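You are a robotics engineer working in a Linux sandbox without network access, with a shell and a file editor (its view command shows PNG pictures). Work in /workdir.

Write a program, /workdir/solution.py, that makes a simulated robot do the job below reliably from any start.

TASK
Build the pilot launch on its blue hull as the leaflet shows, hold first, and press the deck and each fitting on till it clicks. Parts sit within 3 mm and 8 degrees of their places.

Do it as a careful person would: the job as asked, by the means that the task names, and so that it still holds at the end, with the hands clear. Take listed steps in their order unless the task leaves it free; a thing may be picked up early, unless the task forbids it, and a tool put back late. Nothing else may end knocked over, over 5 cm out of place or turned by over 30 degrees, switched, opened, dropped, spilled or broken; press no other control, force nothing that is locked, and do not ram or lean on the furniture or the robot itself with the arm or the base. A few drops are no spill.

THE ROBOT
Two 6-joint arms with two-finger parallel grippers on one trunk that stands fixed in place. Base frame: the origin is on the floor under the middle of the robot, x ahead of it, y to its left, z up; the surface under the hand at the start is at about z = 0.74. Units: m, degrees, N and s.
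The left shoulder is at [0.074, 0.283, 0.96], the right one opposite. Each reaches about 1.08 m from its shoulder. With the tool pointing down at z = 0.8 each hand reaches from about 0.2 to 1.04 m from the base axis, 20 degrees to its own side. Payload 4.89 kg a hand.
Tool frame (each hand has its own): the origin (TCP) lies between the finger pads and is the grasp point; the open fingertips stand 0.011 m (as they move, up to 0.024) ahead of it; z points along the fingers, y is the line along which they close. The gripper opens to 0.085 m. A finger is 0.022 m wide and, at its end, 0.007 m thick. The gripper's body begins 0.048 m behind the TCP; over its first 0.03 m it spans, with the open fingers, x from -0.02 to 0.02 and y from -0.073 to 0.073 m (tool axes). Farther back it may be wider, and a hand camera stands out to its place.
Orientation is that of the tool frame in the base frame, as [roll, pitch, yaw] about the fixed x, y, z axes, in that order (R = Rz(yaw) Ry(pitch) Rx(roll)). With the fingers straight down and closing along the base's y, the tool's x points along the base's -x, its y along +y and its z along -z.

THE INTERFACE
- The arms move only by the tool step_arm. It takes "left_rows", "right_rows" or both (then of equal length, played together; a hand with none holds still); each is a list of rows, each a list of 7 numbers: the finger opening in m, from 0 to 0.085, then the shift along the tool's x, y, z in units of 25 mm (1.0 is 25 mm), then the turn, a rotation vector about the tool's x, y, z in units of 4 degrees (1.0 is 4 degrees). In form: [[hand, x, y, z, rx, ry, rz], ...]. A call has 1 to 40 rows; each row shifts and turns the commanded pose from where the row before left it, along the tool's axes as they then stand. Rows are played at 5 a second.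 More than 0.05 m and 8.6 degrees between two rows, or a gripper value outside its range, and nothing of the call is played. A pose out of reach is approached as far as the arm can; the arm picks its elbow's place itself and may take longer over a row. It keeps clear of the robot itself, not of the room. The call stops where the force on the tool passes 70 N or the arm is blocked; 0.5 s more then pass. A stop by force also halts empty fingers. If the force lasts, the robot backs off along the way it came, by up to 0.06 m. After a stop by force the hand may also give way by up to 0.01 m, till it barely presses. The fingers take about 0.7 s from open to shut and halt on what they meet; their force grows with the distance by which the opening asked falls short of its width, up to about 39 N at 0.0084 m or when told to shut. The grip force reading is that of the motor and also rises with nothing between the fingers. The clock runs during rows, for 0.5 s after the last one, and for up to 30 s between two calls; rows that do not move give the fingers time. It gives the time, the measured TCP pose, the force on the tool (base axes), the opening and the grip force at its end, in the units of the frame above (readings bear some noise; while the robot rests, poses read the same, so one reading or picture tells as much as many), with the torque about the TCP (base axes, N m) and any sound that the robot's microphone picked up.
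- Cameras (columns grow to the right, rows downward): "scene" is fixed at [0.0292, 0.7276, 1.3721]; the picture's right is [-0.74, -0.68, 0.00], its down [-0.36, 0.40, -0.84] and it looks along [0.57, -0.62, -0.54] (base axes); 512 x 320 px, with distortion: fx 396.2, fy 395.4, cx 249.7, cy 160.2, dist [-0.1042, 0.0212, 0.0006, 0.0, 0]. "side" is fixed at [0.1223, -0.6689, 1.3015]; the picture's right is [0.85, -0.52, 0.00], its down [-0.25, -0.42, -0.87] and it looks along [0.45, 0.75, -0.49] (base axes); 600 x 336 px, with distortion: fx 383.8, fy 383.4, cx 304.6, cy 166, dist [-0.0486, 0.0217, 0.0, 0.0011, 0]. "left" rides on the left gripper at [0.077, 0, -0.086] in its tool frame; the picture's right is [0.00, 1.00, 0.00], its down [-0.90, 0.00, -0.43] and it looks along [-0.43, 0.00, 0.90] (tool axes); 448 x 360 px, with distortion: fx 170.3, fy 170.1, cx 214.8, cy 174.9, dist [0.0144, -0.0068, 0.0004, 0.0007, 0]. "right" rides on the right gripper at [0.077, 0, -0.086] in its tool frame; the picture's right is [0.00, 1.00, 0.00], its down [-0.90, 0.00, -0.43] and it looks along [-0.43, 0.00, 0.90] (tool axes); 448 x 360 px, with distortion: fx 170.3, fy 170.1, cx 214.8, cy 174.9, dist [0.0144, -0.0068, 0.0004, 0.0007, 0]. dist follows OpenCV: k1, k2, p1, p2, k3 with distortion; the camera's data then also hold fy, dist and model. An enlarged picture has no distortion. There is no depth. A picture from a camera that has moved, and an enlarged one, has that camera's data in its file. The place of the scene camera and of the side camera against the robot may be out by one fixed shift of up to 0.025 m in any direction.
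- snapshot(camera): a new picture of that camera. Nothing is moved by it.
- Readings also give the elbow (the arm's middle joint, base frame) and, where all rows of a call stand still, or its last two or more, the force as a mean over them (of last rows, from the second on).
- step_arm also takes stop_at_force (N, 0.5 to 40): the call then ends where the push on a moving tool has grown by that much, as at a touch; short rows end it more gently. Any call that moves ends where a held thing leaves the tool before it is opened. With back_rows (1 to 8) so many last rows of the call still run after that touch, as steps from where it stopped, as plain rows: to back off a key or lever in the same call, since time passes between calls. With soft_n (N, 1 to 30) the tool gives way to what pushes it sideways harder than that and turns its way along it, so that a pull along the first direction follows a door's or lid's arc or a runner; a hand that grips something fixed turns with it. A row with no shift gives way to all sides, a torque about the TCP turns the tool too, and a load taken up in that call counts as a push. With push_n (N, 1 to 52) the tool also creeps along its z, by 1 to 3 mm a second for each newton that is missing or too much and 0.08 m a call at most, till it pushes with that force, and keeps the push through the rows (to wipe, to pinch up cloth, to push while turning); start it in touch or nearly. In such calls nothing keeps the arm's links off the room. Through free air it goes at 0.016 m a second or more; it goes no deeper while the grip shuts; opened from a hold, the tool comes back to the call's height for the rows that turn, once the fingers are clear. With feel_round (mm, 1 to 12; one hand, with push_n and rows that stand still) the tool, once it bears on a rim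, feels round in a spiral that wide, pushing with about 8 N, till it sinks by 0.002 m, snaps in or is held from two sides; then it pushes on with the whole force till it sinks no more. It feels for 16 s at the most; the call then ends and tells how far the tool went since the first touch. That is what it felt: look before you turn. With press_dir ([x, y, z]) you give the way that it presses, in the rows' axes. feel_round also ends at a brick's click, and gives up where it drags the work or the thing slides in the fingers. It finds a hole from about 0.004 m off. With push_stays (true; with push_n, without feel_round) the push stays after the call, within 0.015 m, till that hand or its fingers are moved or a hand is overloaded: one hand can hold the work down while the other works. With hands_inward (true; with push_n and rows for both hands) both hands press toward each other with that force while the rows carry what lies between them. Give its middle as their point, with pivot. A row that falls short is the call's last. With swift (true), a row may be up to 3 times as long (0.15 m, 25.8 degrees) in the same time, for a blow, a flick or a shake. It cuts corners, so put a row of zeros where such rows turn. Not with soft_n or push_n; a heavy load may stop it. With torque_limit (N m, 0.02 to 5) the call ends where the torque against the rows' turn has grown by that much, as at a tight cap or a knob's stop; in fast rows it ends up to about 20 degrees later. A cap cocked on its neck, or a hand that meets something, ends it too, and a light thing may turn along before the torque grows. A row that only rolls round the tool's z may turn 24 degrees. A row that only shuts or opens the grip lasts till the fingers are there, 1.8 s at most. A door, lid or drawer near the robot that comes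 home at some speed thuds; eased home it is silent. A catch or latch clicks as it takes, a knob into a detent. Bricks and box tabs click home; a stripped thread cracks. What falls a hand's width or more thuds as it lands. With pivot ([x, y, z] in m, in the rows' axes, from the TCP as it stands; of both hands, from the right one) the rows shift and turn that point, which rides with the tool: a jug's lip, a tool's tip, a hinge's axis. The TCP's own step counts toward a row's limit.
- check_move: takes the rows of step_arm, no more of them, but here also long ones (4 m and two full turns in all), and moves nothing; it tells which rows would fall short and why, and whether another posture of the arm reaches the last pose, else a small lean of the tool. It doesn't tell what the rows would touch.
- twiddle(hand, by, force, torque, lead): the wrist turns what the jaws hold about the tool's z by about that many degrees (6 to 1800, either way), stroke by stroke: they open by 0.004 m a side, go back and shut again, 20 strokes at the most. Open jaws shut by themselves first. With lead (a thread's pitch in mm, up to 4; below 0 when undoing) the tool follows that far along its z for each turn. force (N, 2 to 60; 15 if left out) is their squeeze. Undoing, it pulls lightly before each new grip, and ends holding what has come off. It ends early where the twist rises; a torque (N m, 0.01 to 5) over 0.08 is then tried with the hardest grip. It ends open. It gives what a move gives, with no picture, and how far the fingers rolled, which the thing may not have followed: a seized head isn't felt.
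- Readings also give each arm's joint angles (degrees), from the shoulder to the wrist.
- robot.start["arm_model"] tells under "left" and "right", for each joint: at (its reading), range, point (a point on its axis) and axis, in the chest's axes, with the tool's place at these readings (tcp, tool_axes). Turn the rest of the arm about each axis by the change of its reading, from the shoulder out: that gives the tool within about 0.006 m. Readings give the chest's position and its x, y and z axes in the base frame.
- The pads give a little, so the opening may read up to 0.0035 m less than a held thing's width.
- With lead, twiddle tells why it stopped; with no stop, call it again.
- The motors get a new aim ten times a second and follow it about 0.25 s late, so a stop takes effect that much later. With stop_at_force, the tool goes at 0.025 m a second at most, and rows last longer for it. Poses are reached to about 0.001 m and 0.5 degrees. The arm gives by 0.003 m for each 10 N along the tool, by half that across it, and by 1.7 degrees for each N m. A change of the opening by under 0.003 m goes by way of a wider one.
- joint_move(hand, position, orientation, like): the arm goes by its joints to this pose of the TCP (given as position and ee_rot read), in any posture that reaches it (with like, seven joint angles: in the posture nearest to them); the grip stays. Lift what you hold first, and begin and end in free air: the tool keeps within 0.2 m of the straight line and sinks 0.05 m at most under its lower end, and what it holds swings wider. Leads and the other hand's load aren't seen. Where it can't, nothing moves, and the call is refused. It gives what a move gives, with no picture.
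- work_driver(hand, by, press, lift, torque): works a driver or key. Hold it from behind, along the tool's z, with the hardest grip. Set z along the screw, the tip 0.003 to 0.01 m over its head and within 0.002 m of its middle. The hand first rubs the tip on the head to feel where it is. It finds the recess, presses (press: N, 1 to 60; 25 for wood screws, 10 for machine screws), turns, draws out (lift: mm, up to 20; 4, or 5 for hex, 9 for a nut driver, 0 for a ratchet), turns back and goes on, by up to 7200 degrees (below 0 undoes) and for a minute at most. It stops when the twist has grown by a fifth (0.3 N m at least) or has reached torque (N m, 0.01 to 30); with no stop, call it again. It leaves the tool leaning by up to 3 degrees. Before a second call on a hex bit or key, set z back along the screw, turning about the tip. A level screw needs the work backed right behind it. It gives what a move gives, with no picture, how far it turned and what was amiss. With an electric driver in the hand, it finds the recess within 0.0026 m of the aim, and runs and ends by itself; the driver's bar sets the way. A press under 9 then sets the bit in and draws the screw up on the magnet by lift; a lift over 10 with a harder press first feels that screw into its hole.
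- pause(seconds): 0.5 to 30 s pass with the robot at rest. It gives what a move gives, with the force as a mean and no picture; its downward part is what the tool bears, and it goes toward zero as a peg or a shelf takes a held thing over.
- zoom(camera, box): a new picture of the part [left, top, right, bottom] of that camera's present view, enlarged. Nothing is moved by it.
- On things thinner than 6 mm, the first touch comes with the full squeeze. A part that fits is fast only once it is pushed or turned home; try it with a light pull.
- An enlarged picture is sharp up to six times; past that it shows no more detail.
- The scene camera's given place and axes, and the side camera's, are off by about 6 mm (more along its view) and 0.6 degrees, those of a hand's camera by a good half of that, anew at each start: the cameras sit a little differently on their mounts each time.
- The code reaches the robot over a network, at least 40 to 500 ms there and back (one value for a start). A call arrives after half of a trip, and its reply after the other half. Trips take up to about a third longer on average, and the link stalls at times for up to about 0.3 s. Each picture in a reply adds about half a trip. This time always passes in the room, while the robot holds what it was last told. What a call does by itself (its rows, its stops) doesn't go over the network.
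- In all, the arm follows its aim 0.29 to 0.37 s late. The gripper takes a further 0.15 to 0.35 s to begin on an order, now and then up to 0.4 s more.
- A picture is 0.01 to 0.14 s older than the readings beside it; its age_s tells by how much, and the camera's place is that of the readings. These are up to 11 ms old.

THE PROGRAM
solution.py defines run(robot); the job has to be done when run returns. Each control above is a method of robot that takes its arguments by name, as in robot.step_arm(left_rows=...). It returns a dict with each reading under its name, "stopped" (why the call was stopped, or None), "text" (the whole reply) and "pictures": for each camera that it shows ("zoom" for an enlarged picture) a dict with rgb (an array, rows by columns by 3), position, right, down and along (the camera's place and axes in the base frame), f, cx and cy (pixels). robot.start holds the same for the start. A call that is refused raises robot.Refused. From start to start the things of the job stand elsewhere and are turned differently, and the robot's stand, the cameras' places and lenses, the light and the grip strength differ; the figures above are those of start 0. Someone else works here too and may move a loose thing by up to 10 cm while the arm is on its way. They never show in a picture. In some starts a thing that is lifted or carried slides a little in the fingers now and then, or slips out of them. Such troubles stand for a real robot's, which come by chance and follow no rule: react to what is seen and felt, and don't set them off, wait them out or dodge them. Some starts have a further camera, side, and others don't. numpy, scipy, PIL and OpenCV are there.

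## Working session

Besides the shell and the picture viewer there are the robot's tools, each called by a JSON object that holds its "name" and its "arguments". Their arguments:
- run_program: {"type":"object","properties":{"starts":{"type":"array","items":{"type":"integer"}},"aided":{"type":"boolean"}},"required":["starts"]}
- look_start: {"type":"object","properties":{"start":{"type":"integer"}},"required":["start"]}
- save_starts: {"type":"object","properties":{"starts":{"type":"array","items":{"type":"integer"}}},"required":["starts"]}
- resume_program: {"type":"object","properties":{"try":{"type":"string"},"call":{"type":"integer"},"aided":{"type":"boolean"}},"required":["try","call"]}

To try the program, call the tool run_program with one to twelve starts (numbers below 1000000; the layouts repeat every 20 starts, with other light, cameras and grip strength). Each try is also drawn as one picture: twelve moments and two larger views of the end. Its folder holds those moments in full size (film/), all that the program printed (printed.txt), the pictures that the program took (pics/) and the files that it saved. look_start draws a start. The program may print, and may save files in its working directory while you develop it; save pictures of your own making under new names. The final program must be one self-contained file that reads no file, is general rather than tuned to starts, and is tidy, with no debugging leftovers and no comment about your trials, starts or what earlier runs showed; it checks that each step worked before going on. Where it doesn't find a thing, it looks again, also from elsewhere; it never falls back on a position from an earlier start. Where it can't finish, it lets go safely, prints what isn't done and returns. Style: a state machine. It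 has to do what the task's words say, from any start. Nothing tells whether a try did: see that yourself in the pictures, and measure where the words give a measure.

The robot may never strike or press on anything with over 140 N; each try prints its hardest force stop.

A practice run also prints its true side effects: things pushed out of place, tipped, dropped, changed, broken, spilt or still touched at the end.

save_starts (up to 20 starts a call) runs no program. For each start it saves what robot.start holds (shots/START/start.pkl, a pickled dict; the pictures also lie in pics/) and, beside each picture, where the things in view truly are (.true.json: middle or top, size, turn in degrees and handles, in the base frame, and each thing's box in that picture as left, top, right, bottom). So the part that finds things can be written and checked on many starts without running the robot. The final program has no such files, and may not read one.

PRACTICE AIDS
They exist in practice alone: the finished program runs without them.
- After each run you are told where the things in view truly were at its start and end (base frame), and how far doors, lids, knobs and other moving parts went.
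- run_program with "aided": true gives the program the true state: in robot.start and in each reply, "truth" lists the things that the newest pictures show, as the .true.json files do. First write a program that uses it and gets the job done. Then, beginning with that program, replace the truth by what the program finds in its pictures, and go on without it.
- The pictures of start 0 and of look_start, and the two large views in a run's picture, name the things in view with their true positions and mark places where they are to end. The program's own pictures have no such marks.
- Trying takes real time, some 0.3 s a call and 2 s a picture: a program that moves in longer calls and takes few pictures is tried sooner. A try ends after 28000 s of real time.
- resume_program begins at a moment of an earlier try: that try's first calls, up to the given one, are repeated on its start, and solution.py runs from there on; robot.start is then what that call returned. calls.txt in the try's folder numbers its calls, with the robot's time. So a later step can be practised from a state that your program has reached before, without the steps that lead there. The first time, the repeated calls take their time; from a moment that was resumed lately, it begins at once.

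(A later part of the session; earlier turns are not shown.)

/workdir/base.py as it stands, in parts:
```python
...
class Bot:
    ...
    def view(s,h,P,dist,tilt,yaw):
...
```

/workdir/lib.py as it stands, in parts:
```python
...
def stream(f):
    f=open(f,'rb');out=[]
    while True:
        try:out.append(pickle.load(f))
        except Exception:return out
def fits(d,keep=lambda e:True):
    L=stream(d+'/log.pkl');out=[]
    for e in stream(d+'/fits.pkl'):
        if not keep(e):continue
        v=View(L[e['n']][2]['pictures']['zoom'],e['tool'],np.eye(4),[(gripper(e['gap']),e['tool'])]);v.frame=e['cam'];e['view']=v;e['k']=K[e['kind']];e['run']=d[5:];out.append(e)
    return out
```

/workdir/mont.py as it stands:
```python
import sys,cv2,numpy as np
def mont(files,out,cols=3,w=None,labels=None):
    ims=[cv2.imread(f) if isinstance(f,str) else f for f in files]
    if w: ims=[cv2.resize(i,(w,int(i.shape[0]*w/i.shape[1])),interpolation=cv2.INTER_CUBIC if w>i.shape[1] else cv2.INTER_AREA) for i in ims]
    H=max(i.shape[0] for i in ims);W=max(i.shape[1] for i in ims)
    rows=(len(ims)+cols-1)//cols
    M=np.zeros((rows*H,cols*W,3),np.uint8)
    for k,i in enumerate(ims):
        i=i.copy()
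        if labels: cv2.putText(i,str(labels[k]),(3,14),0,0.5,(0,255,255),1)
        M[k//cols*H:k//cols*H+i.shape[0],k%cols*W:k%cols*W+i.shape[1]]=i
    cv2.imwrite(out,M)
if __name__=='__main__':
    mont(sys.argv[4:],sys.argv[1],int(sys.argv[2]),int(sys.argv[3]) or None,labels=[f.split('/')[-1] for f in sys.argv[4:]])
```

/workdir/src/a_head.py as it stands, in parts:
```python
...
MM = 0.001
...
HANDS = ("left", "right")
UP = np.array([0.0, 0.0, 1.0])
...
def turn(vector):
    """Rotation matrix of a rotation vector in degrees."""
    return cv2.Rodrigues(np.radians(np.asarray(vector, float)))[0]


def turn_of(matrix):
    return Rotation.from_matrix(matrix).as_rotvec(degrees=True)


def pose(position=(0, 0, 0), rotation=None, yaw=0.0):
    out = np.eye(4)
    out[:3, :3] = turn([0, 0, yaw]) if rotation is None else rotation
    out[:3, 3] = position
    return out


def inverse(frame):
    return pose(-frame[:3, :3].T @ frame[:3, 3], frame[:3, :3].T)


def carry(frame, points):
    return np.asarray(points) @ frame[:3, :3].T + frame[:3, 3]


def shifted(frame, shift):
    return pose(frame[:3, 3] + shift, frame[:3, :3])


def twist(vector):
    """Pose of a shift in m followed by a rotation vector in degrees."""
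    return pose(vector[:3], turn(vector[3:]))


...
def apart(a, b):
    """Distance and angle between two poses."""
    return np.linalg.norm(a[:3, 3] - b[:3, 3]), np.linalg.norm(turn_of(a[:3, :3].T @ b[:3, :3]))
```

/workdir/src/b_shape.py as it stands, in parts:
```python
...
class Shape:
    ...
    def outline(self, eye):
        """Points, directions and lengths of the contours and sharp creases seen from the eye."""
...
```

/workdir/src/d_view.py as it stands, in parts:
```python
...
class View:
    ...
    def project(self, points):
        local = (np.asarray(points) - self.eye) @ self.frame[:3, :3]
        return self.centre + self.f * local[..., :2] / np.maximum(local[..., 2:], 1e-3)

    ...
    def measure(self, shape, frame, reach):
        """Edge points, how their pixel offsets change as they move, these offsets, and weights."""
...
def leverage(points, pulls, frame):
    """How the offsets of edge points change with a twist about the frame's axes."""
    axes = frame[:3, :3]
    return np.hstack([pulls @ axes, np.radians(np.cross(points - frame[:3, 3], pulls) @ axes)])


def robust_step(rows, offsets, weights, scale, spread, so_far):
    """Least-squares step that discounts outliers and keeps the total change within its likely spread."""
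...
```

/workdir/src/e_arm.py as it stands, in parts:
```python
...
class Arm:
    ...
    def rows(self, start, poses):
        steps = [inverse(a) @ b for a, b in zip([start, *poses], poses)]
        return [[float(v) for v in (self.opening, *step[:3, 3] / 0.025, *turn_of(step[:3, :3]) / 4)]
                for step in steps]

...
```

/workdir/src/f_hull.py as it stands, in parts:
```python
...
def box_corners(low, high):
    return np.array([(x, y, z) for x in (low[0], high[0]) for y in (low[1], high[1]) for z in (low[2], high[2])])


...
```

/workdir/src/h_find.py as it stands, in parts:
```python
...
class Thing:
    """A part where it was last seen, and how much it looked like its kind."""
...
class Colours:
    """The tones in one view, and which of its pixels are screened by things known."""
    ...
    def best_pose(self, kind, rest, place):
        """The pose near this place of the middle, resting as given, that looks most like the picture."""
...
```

View /workdir/pics/a.png

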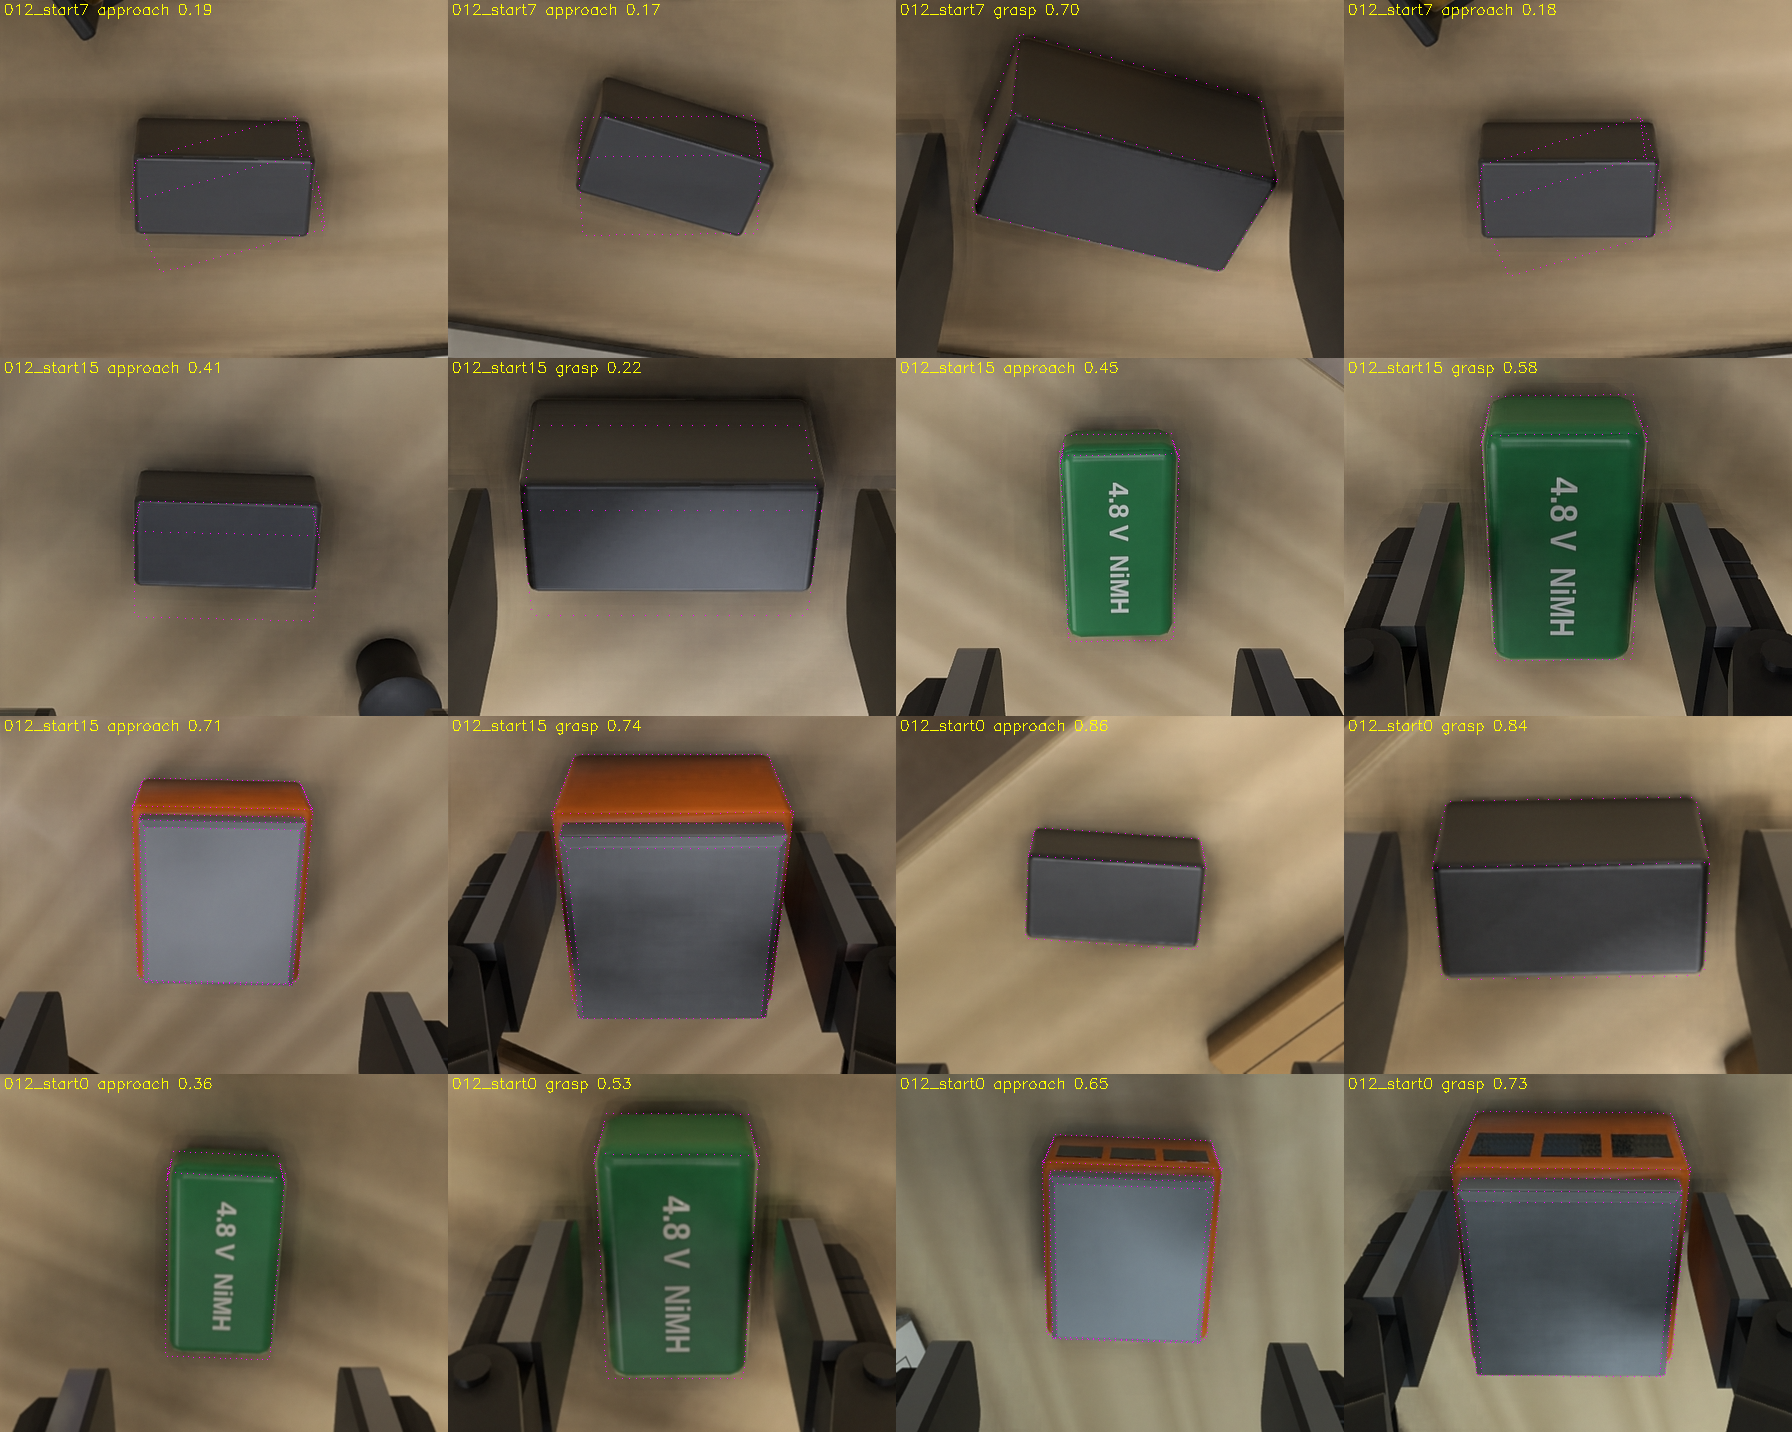

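```bash
cd /workdir && python3 - <<'EOF'
from lib import *
def tool(r,h):return pose(r[h+'_position'],Rotation.from_euler('xyz',r[h+'_ee_rot'],degrees=True).as_matrix())
for d in('runs/012_start0','runs/012_start15','runs/014_start20'):
    L=stream(d+'/log.pkl');aim={h:tool(L[0][2],h) for h in HANDS};rows=[]
    for n,(name,kw,r) in enumerate(L):
        if name!='step_arm':continue
        h='left' if 'left_rows' in kw else 'right';a0=aim[h]
        for row in kw[h+'_rows']:aim[h]=aim[h]@pose(np.array(row[1:4])*.025,turn(np.array(row[4:])*4))
        T=tool(r,h)
        if r['stopped'] or 'push_n' in kw:aim[h]=T;rows.append((n,h,None,None,None));continue
        rows.append((n,h,(aim[h][:3,3]-a0[:3,3])*1e3,(T[:3,3]-aim[h][:3,3])*1e3,turn_of(T[:3,:3]@aim[h][:3,:3].T)))
    if d.endswith('15'):
        for n,h,s,e,a in rows:
            if 108<=n<=150 :print(n,h[0],*([] if s is None else (s.round(1),e.round(1),a.round(2))))
    for h in HANDS:
        R=[x for x in rows if x[1]==h];D=[(np.linalg.norm(b[2]),b[3]-a[3]) for a,b in zip(R,R[1:]) if a[2] is not None and b[2] is not None]
        print(d,h,[(lo,np.std([e for s,e in D if lo<=s<hi],0).round(2).tolist()) for lo,hi in((0,.05),(.05,1),(1,3),(3,60),(60,999))])
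EOF
```

```text
runs/012_start0 left [(0, [0.26, 0.32, 0.16]), (0.05, [0.44, 0.42, 0.46]), (1, [0.35, 0.33, 0.45]), (3, [0.43, 0.5, 0.48]), (60, [1.13, 0.9, 0.93])]
runs/012_start0 right [(0, [0.14, 0.14, 0.35]), (0.05, [0.29, 0.21, 0.5]), (1, [0.28, 0.26, 0.55]), (3, [0.43, 0.57, 0.75]), (60, [0.67, 0.75, 1.29])]
108 l [1.5 1.3 0.1] [-1.3 -0.4 -0.4] [ 0.   0.  -0.1]
109 l [  0.    0.  -23.8] [-1.5 -0.5 -0.3] [ 0.   0.  -0.1]
110 l [-0.1 -0.8 -0.1] [-0.8 -0.8  0.1] [ 0.    0.   -0.15]
111 l [-0.7  0.3 -0.5] [-1.3 -1.4 -0.8] [0.  0.  0.3]
112 l [0.4 0.6 0.9] [-2.1 -1.1 -0.5] [0.   0.   0.26]
113 l [ 0.8 -0.3 -0.4] [-1.  -1.1 -0.4] [0.   0.   0.21]
115 l [0. 0. 0.] [-1.  -1.  -0.3] [0.   0.   0.21]
116 l [ 196.5 -399.9   74.3] [ 0.7 -0.  -1.1] [-0.1   0.2   0.16]
118 l [  0.1   0.  -27.3] [ 0.3  0.4 -0.3] [-0.1   0.2   0.16]
119 l [ 0.  -0.9 -0.8] [ 0.2  1.3 -0.4] [ 0.   -0.1   0.12]
120 l [ 0.1 -0.8  0.1] [-0.4  0.7 -0.9] [-0.1   0.1   0.08]
121 l [0.6 0.6 0.5] [-1.2  0.1 -0.4] [-0.2   0.3   0.03]
122 l [ 0.7  0.6 -0.5] [-0.8 -0.3 -0.3] [-0.1   0.   -0.01]
123 l
124 l
125 l [0.  0.  2.5] [-0.1  0.  -0.8] [-0.1  0.1 -0. ]
126 l [0. 0. 0.] [ 0.   0.  -0.7] [-0.1  0.1 -0. ]
127 l [-0.  0. 40.] [ 0.5  0.5 -0.7] [-0.1  0.1 -0. ]
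128 l [ -1.6 -39.2  30.1] [-0.  -1.2  0. ] [0.1 0.2 0. ]
130 l [-156.8  273.9  -33.6] [-0.2 -0.4  0.3] [-0.06  0.13  0.  ]
132 l [  1.9   1.  -51. ] [ 1.2 -0.7 -0.5] [-0.02  0.32 -0.25]
133 l [-1.2  0.7  0.5] [ 1.1 -0.7  0.5] [ 0.15  0.17 -0.  ]
134 l [  0.1  -0.1 -25. ] [-0.1 -0.2 -0.3] [ 0.15  0.17 -0.  ]
135 l [ 1.2 -0.4  0.7] [-0.  -0.2 -1.1] [-0.15 -0.17 -0.25]
136 l [-0.1 -0.1  0.8] [ 0.1 -0.2 -0.8] [-0.17  0.15 -0.  ]
137 l [-0.2  0.  -0.3] [ 0.2 -0.3 -0.6] [-0.    0.   -0.25]
139 l [0. 0. 0.] [ 0.2 -0.3 -0.6] [-0.    0.   -0.25]
140 l [ 155.8 -174.4   74.1] [ 0.1  0.5 -0.4] [-0.2  0.3 -0.2]
142 l [-0.7 -1.5 -0. ] [ 0.3  0.5 -0.1] [-0.2   0.1  -0.14]
143 l [  0.    0.1 -28.4] [ 1.   0.1 -0.1] [-0.2   0.1  -0.14]
144 l [-0.9  0.3 -0. ] [ 0.3  0.3 -0.4] [-0.2  -0.1  -0.09]
145 l [ 0.7 -0.2  0.3] [ 1.2 -0.3 -1. ] [ 0.1   0.3  -0.03]
146 l [-0.9  0.5  0.6] [ 0.8 -0.3 -0.7] [0.1  0.1  0.13]
147 l [ 0.4  0.  -0.3] [ 0.4 -0.3 -0.4] [ 0.1  -0.1   0.19]
148 l
149 l
150 l [0.  0.  2.6] [ 0.3 -0.1 -1.2] [-0.1  0.1 -0. ]
runs/012_start15 left [(0, [0.29, 0.22, 0.38]), (0.05, [0.54, 0.44, 0.44]), (1, [0.35, 0.53, 0.47]), (3, [0.81, 0.64, 0.69]), (60, [1.12, 0.94, 1.36])]
runs/012_start15 right [(0, [0.13, 0.23, 0.37]), (0.05, [0.45, 0.41, 0.44]), (1, [0.46, 0.41, 0.75]), (3, [0.62, 0.71, 1.06]), (60, [1.2, 1.39, 1.69])]
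runs/014_start20 left [(0, [0.19, 0.12, 0.15]), (0.05, [0.18, 0.25, 0.43]), (1, [0.16, 0.25, 0.87]), (3, [0.44, 0.56, 0.43]), (60, [0.72, 0.64, 0.85])]
runs/014_start20 right [(0, [0.0, 0.04, 0.05]), (0.05, [0.19, 0.23, 0.42]), (1, [0.24, 0.18, 0.92]), (3, [0.39, 0.28, 0.48]), (60, [0.77, 0.64, 1.57])]
```

```bash
cd /workdir && cat > src/i_fit.py <<'EOF'


# ---------------------------------------------------------------- measuring a part closely

@dataclass
class Match:
    """A pose, the share of its outline that lies on edges of the picture, and that outline's length in mm."""
    frame: np.ndarray
    met: float = 0.0
    length: float = 0.0

    @property
    def support(self):
        return (self.met - 0.4) * self.length


def surroundings(shape, frame, margin):
    return carry(frame, box_corners(shape.low - margin, shape.high + margin))


def pixels_per_mm(view, shape, frame):
    return MM * view.f / np.linalg.norm(view.eye - carry(frame, shape.middle))


def turned_about(frame, point, vector):
    return pose(point, turn(vector)) @ pose(-point) @ frame


def scan_edges(view, shape, frames, shifts):
    """Of these poses, each moved by each shift, the one whose outline runs best along the picture's edges."""
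    across, down = (cv2.Sobel(view.smooth, -1, dx, 1 - dx, ksize=1) / 2 for dx in (1, 0))
    grain = np.dstack([(a * b).sum(2) for a, b in ((across, across), (across, down), (down, down))])
    grain = cv2.GaussianBlur(grain / (grain[..., :1] + grain[..., 2:] + 0.03 ** 2), (0, 0),
                             0.25 * pixels_per_mm(view, shape, frames[0]))
    best, found = -1, frames[0]
    for frame in frames:
        points, _, normals, lengths = view.outline(shape, frame)
        if len(points) < 8:
            continue
        points, (nx, ny), lengths = (part[..., ::1 + len(points) // 160] for part in (points.T, normals.T, lengths))
        pixels = view.project(points.T + shifts[:, None]).astype(np.float32)
        weights = np.column_stack([nx * nx, 2 * nx * ny, ny * ny]) * (lengths / lengths.sum())[:, None]
        scores = (cv2.remap(grain, pixels, None, cv2.INTER_LINEAR) * weights).sum((1, 2))
        if scores.max() > best:
            best, found = scores.max(), shifted(frame, shifts[scores.argmax()])
    return found


def fit_edges(view, shape, frame, pivot, spread):
    """Moves the shape about the pivot's axes, within the spread, till its outline lies on the picture's edges."""
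    total, spread, held = np.zeros(6), np.array(spread, float) + 1e-7, inverse(pivot) @ frame
    per_mm = pixels_per_mm(view, shape, frame)
    for reach in (0.9, 0.6, 0.4, 0.3, 0.3):
        moved = pivot @ twist(total)
        points, pulls, offsets, clear, lengths = view.measure(shape, moved @ held, max(reach * per_mm, 1.2))
        if len(points) < 8:
            return Match(frame)
        total += robust_step(leverage(points, pulls, moved), offsets, clear * lengths / 10,
                             max(0.7 * reach * per_mm, 1), spread, total)
    met = np.average((np.abs(offsets) < max(0.4 * per_mm, 1)) * np.minimum(2 * clear, 1), weights=lengths)
    return Match(pivot @ twist(total) @ held, met, lengths.sum() / per_mm)


def fit_standing(view, kind, frame, reach):
    """Place and yaw of a part that rests on a level floor, no point of it farther than reach from the frame's."""
    shape, steps = kind.shape, np.arange(-reach, reach + 1e-9, 0.7 * MM)
    middle, has_yaw = carry(frame, shape.middle), kind.period or frame[2, 2] < 0.9
    frames = [turned_about(frame, middle, UP * np.degrees(step / shape.radius)) for step in (steps if has_yaw else [0])]
    frame = scan_edges(view, shape, frames, np.array([(x, y, 0) for x in steps for y in steps]))
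    return fit_edges(view, shape, frame, pose(carry(frame, shape.middle)), (0.002, 0.002, 0, 0, 0, 4 * bool(has_yaw)))


def pinpoint(view, tint, thing):
    """The thing as a close view shows it near where it was last seen, its ends told apart; None if it is gone."""
    kind, colours = thing.kind, Colours(view, tint)
    seeds = [thing.frame, colours.best_pose(kind, thing.frame[:3, :3], thing.middle).frame]
    match = max((fit_standing(view, kind, seed, 0.006) for seed in seeds), key=lambda match: match.met)
    if kind.period == 360:
        other = turned_about(match.frame, carry(match.frame, kind.shape.solids[0].corners.mean(0)), 180 * UP)
        match = max(match, fit_standing(view, kind, other, 0.002), key=lambda match: match.support)
    likeness = colours.likeness(kind.shape, match.frame[:3, :3], carry(match.frame, [kind.shape.middle]), 0)[0]
    return Thing(kind, match.frame, likeness) if likeness > 0.3 and match.met > 0.4 else None


def fit_held(view, kind, frame):
    """Pose of a part between the fingers, where it can slide down the pads and swing about the line of closing."""
    shape, pads = kind.shape, view.tool @ pose((0, 0, 0.012))
    swings = np.arange(-12, 12.1, np.degrees(0.7 * MM / shape.radius))
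    frames = [turned_about(frame, pads[:3, 3], pads[:3, 1] * swing) for swing in swings]
    frame = scan_edges(view, shape, frames, np.outer(np.arange(-1.5, 12, 0.5) * MM, -UP))
    return fit_edges(view, shape, frame, pads, (0.00005, 0.0003, 0.001, 0.5, 2, 0.5 * bool(kind.period)))
EOF
cat > t1.py <<'EOF'
from lib import *
import time
RUNS=['runs/012_start0','runs/012_start15','runs/012_start7','runs/014_start15','runs/014_start20']
S={};rng=np.random.default_rng(0);t0=time.time()
for d in RUNS:
    E=fits(d,lambda e:e['state'] in('approach','grasp'));E=[e for i,e in enumerate(E) if i==0 or e['n']!=E[i-1]['n']]
    for e in E:
        k,v=e['k'],e['view'];F=e['out'][0];m=fit_standing(v,k,F,.006)
        bad=0
        for i in range(2):
            G=turned_about(shifted(m.frame,np.append(rng.uniform(-4,4,2),0)*MM),carry(m.frame,k.shape.middle),UP*np.degrees(rng.uniform(-4,4)*MM/k.shape.radius))
            bad+=apart(fit_standing(v,k,G,.006).frame,m.frame)[0]>.0005
        C=Colours(v,e['tint']);lk=lambda F:C.likeness(k.shape,F[:3,:3],carry(F,[k.shape.middle]),0)[0]
        o='%s%.2f/%.2f'%('!'*bad,m.met,lk(m.frame))
        if k.period==360:
            f=fit_standing(v,k,turned_about(m.frame,carry(m.frame,k.shape.solids[0].corners.mean(0)),180*UP),.002);o+='(%.0f %.2f)'%(m.support-f.support,lk(m.frame)-lk(f.frame))
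        S.setdefault((k.name,e['state']),[]).append(o)
for k,o in S.items():print(*k,*o)
print(time.time()-t0)
EOF
python3 t1.py
```

```text
trim weight approach 0.93/0.71 0.85/0.67 0.79/0.59 0.91/0.64 0.98/0.60 0.91/0.65 !!0.39/0.59
trim weight grasp 0.95/0.56 0.90/0.43 0.91/0.41 0.35/0.45
battery approach !0.59/0.74 !!0.69/0.78
battery grasp 0.76/0.59 0.81/0.65
motor approach !!0.62/0.69(55 0.28) 0.62/0.61(20 0.22)
motor grasp 0.63/0.61(23 0.16) 0.67/0.59(14 0.20)
servo approach 0.99/0.94 0.92/0.86 !!0.02/0.02 0.91/0.84
servo grasp 0.97/0.76 !!0.15/0.01 0.98/0.90
deck approach 0.77/0.83(522 0.34) 0.78/0.88(574 0.41) 0.82/0.88(612 0.41) 0.75/0.88(785 0.38)
deck grasp 0.82/0.80(568 0.31) 0.71/0.83(522 0.36) 0.88/0.81(710 0.36) 0.83/0.81(591 0.35)
bollard approach 0.62/0.80 0.61/0.81 0.67/0.71 0.64/0.85 0.61/0.81 0.66/0.74 0.69/0.95 0.69/0.96
bollard grasp 0.75/0.56 0.78/0.61 0.75/0.57 0.77/0.58 0.79/0.56 0.74/0.54 0.70/0.67 0.70/0.75
winch approach 0.86/0.73 0.79/0.65
winch grasp 0.92/0.60 0.86/0.52
towing post approach 0.77/0.76 0.74/0.67
towing post grasp 0.77/0.69 0.77/0.61
life raft approach 0.92/0.71 0.99/0.68 0.98/0.71 0.98/0.63 0.97/0.63 0.92/0.73 0.98/0.69
life raft grasp 0.93/0.61 0.95/0.71 0.98/0.71 0.98/0.61 0.99/0.61 0.93/0.57 0.98/0.71
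cabin approach 0.81/0.83(325 0.26) 0.74/0.94(230 0.19) 0.73/0.93(265 0.19) 0.80/0.83(251 0.26)
cabin grasp 0.81/0.72(287 0.25) 0.82/0.81(255 0.20) 0.80/0.80(213 0.21) 0.75/0.73(226 0.27)
smoke stack approach 0.93/0.73 0.95/0.71
smoke stack grasp 0.94/0.55 0.87/0.62
vent approach 0.92/0.94 0.88/0.90
vent grasp 0.92/0.77 0.97/0.70
wheelhouse approach 0.86/0.67(-67 0.01) 0.89/0.66(36 0.06) 0.86/0.66(34 0.07) 0.87/0.67(51 -0.00)
wheelhouse grasp 0.92/0.61(-100 0.00) 0.89/0.60(63 0.08) 0.91/0.60(63 0.07) 0.92/0.59(96 0.00)
roof approach 0.63/0.89(97 0.07) 0.70/0.91(126 0.08) 0.71/0.91(97 0.08) 0.66/0.90(106 0.09)
roof grasp 0.75/0.84(99 0.07) 0.76/0.85(76 0.06) 0.79/0.84(80 0.07) 0.73/0.85(134 0.10)
radar dome approach 1.00/0.84 0.99/0.86
radar dome grasp 0.97/0.81 0.95/0.79
mast approach 0.79/0.79 0.79/0.81
mast grasp 0.73/0.57 0.76/0.58
23.22882914543152
```

```bash
cd /workdir && ls -la . src dev runs | head -120 && wc -l src/*.py && cat mk.sh
```

```text
.:
total 2892
drwxr-xr-x  8 agent agent    4096 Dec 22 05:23 .
drwxr-xr-x 22 root  root     4096 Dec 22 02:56 ..
-rw-r--r--  1 agent agent    2835 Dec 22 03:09 base.py
-rw-r--r--  1 agent agent     609 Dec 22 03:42 body.py
-rw-r--r--  1 agent agent    7039 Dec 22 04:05 cal.pkl
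-rw-r--r--  1 agent agent     272 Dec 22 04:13 cal.py
-rw-r--r--  1 agent agent    5342 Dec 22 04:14 cal2.pkl
drwxr-xr-x  2 agent agent    4096 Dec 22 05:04 dev
-rw-r--r--  1 agent agent    5123 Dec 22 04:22 extra.pkl
-rw-r--r--  1 agent agent    2191 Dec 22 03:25 fit1.py
-rw-r--r--  1 agent agent    1963 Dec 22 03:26 fit2.py
-rw-r--r--  1 agent agent    1373 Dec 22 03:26 fit3.py
-rw-r--r--  1 agent agent     948 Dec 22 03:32 fit4.py
-rw-r--r--  1 agent agent    1287 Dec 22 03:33 fit5.py
-rw-r--r--  1 agent agent    1241 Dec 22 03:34 fit6.py
-rw-r--r--  1 agent agent    4246 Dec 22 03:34 fit7.py
-rw-r--r--  1 agent agent    2714 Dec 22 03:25 geofit.py
-rw-r--r--  1 agent agent     970 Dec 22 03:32 hull0.pkl
-rw-r--r--  1 agent agent    1014 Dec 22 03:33 hull1.pkl
-rw-r--r--  1 agent agent    1742 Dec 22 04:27 leaf.pkl
-rw-r--r--  1 agent agent    2281 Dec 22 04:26 leaf.py
-rw-r--r--  1 agent agent    2590 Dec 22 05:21 lib.py
-rwxr-xr-x  1 agent agent     206 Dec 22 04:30 mk.sh
-rw-r--r--  1 agent agent     797 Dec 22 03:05 mont.py
-rw-r--r--  1 agent agent     457 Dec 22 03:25 mounts0.pkl
-rw-r--r--  1 agent agent     326 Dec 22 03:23 ortho.py
drwxr-xr-x  2 agent agent    4096 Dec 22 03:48 pics
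-rw-r--r--  1 agent agent    1836 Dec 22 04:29 plantest.py
-rw-r--r--  1 agent agent    1692 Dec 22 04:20 rec.py
-rw-r--r--  1 agent agent     821 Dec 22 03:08 rect.py
drwxr-xr-x 26 agent agent    4096 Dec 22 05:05 runs
drwxr-xr-x 22 agent agent    4096 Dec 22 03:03 shots
-rw-r--r--  1 agent agent   72310 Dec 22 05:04 solution.py
drwxr-xr-x  2 agent agent    4096 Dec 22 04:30 src
drwxr-xr-x  3 agent agent    4096 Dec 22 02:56 start0
-rw-r--r--  1 agent agent    1888 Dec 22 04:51 summ.py
-rw-r--r--  1 agent agent    1143 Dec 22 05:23 t1.py
-rw-r--r--  1 agent agent    2000 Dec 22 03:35 tb.py
-rw-r--r--  1 agent agent 2714803 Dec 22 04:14 tones.pkl
-rw-r--r--  1 agent agent    2504 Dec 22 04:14 tones.py

dev:
total 20
drwxr-xr-x 2 agent agent 4096 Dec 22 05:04 .
drwxr-xr-x 8 agent agent 4096 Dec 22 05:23 ..
-rw-r--r-- 1 agent agent 1311 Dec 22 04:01 collect.py
-rw-r--r-- 1 agent agent 3428 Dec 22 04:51 log.py
-rw-r--r-- 1 agent agent 1287 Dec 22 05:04 probe.py

runs:
total 104
drwxr-xr-x 26 agent agent 4096 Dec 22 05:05 .
drwxr-xr-x  8 agent agent 4096 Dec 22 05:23 ..
drwxr-xr-x  3 agent agent 4096 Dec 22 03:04 002_start1
drwxr-xr-x  4 agent agent 4096 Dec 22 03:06 003_start0
drwxr-xr-x  4 agent agent 4096 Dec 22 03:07 004_start0
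drwxr-xr-x  4 agent agent 4096 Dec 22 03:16 005_start0
drwxr-xr-x  4 agent agent 4096 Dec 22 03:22 006_start0
drwxr-xr-x  4 agent agent 4096 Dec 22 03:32 007_start0
drwxr-xr-x  4 agent agent 4096 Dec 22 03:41 008_start0
drwxr-xr-x  4 agent agent 4096 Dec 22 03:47 009_start0
drwxr-xr-x  4 agent agent 4096 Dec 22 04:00 010_start0
drwxr-xr-x  4 agent agent 4096 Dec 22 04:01 010_start13
drwxr-xr-x  4 agent agent 4096 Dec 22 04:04 011_start10
drwxr-xr-x  4 agent agent 4096 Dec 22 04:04 011_start15
drwxr-xr-x  4 agent agent 4096 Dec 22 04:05 011_start17
drwxr-xr-x  4 agent agent 4096 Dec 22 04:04 011_start19
drwxr-xr-x  4 agent agent 4096 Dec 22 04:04 011_start2
drwxr-xr-x  4 agent agent 4096 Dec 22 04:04 011_start5
drwxr-xr-x  4 agent agent 4096 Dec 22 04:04 011_start6
drwxr-xr-x  4 agent agent 4096 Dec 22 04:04 011_start7
drwxr-xr-x  4 agent agent 4096 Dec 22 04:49 012_start0
drwxr-xr-x  4 agent agent 4096 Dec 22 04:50 012_start15
drwxr-xr-x  4 agent agent 4096 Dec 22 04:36 012_start7
drwxr-xr-x  3 agent agent 4096 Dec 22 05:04 013_start0
drwxr-xr-x  4 agent agent 4096 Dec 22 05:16 014_start15
drwxr-xr-x  4 agent agent 4096 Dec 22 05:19 014_start20

src:
total 108
drwxr-xr-x 2 agent agent  4096 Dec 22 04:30 .
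drwxr-xr-x 8 agent agent  4096 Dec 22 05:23 ..
-rw-r--r-- 1 agent agent  1763 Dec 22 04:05 a_head.py
-rw-r--r-- 1 agent agent  6201 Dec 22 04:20 b_shape.py
-rw-r--r-- 1 agent agent  6100 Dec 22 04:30 c_parts.py
-rw-r--r-- 1 agent agent  5055 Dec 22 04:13 d_view.py
-rw-r--r-- 1 agent agent  8723 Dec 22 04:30 e_arm.py
-rw-r--r-- 1 agent agent  4318 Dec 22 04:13 f_hull.py
-rw-r--r-- 1 agent agent  4210 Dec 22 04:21 g_tone.py
-rw-r--r-- 1 agent agent  7701 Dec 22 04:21 h_find.py
-rw-r--r-- 1 agent agent  4897 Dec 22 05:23 i_fit.py
-rw-r--r-- 1 agent agent  5049 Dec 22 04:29 j_room.py
-rw-r--r-- 1 agent agent  4894 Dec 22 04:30 k_plan.py
-rw-r--r-- 1 agent agent 11184 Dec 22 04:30 z_main.py
   69 src/a_head.py
  116 src/b_shape.py
   99 src/c_parts.py
   96 src/d_view.py
  187 src/e_arm.py
   84 src/f_hull.py
   77 src/g_tone.py
  146 src/h_find.py
   91 src/i_fit.py
   97 src/j_room.py
  108 src/k_plan.py
  256 src/z_main.py
 1426 total
#!/bin/sh
cd /workdir
if [ "$1" = final ]; then cat src/*.py > solution.py; else cat src/*.py dev/log.py > solution.py; fi
python3 -c "import ast;ast.parse(open('solution.py').read())" && wc -l solution.py
```

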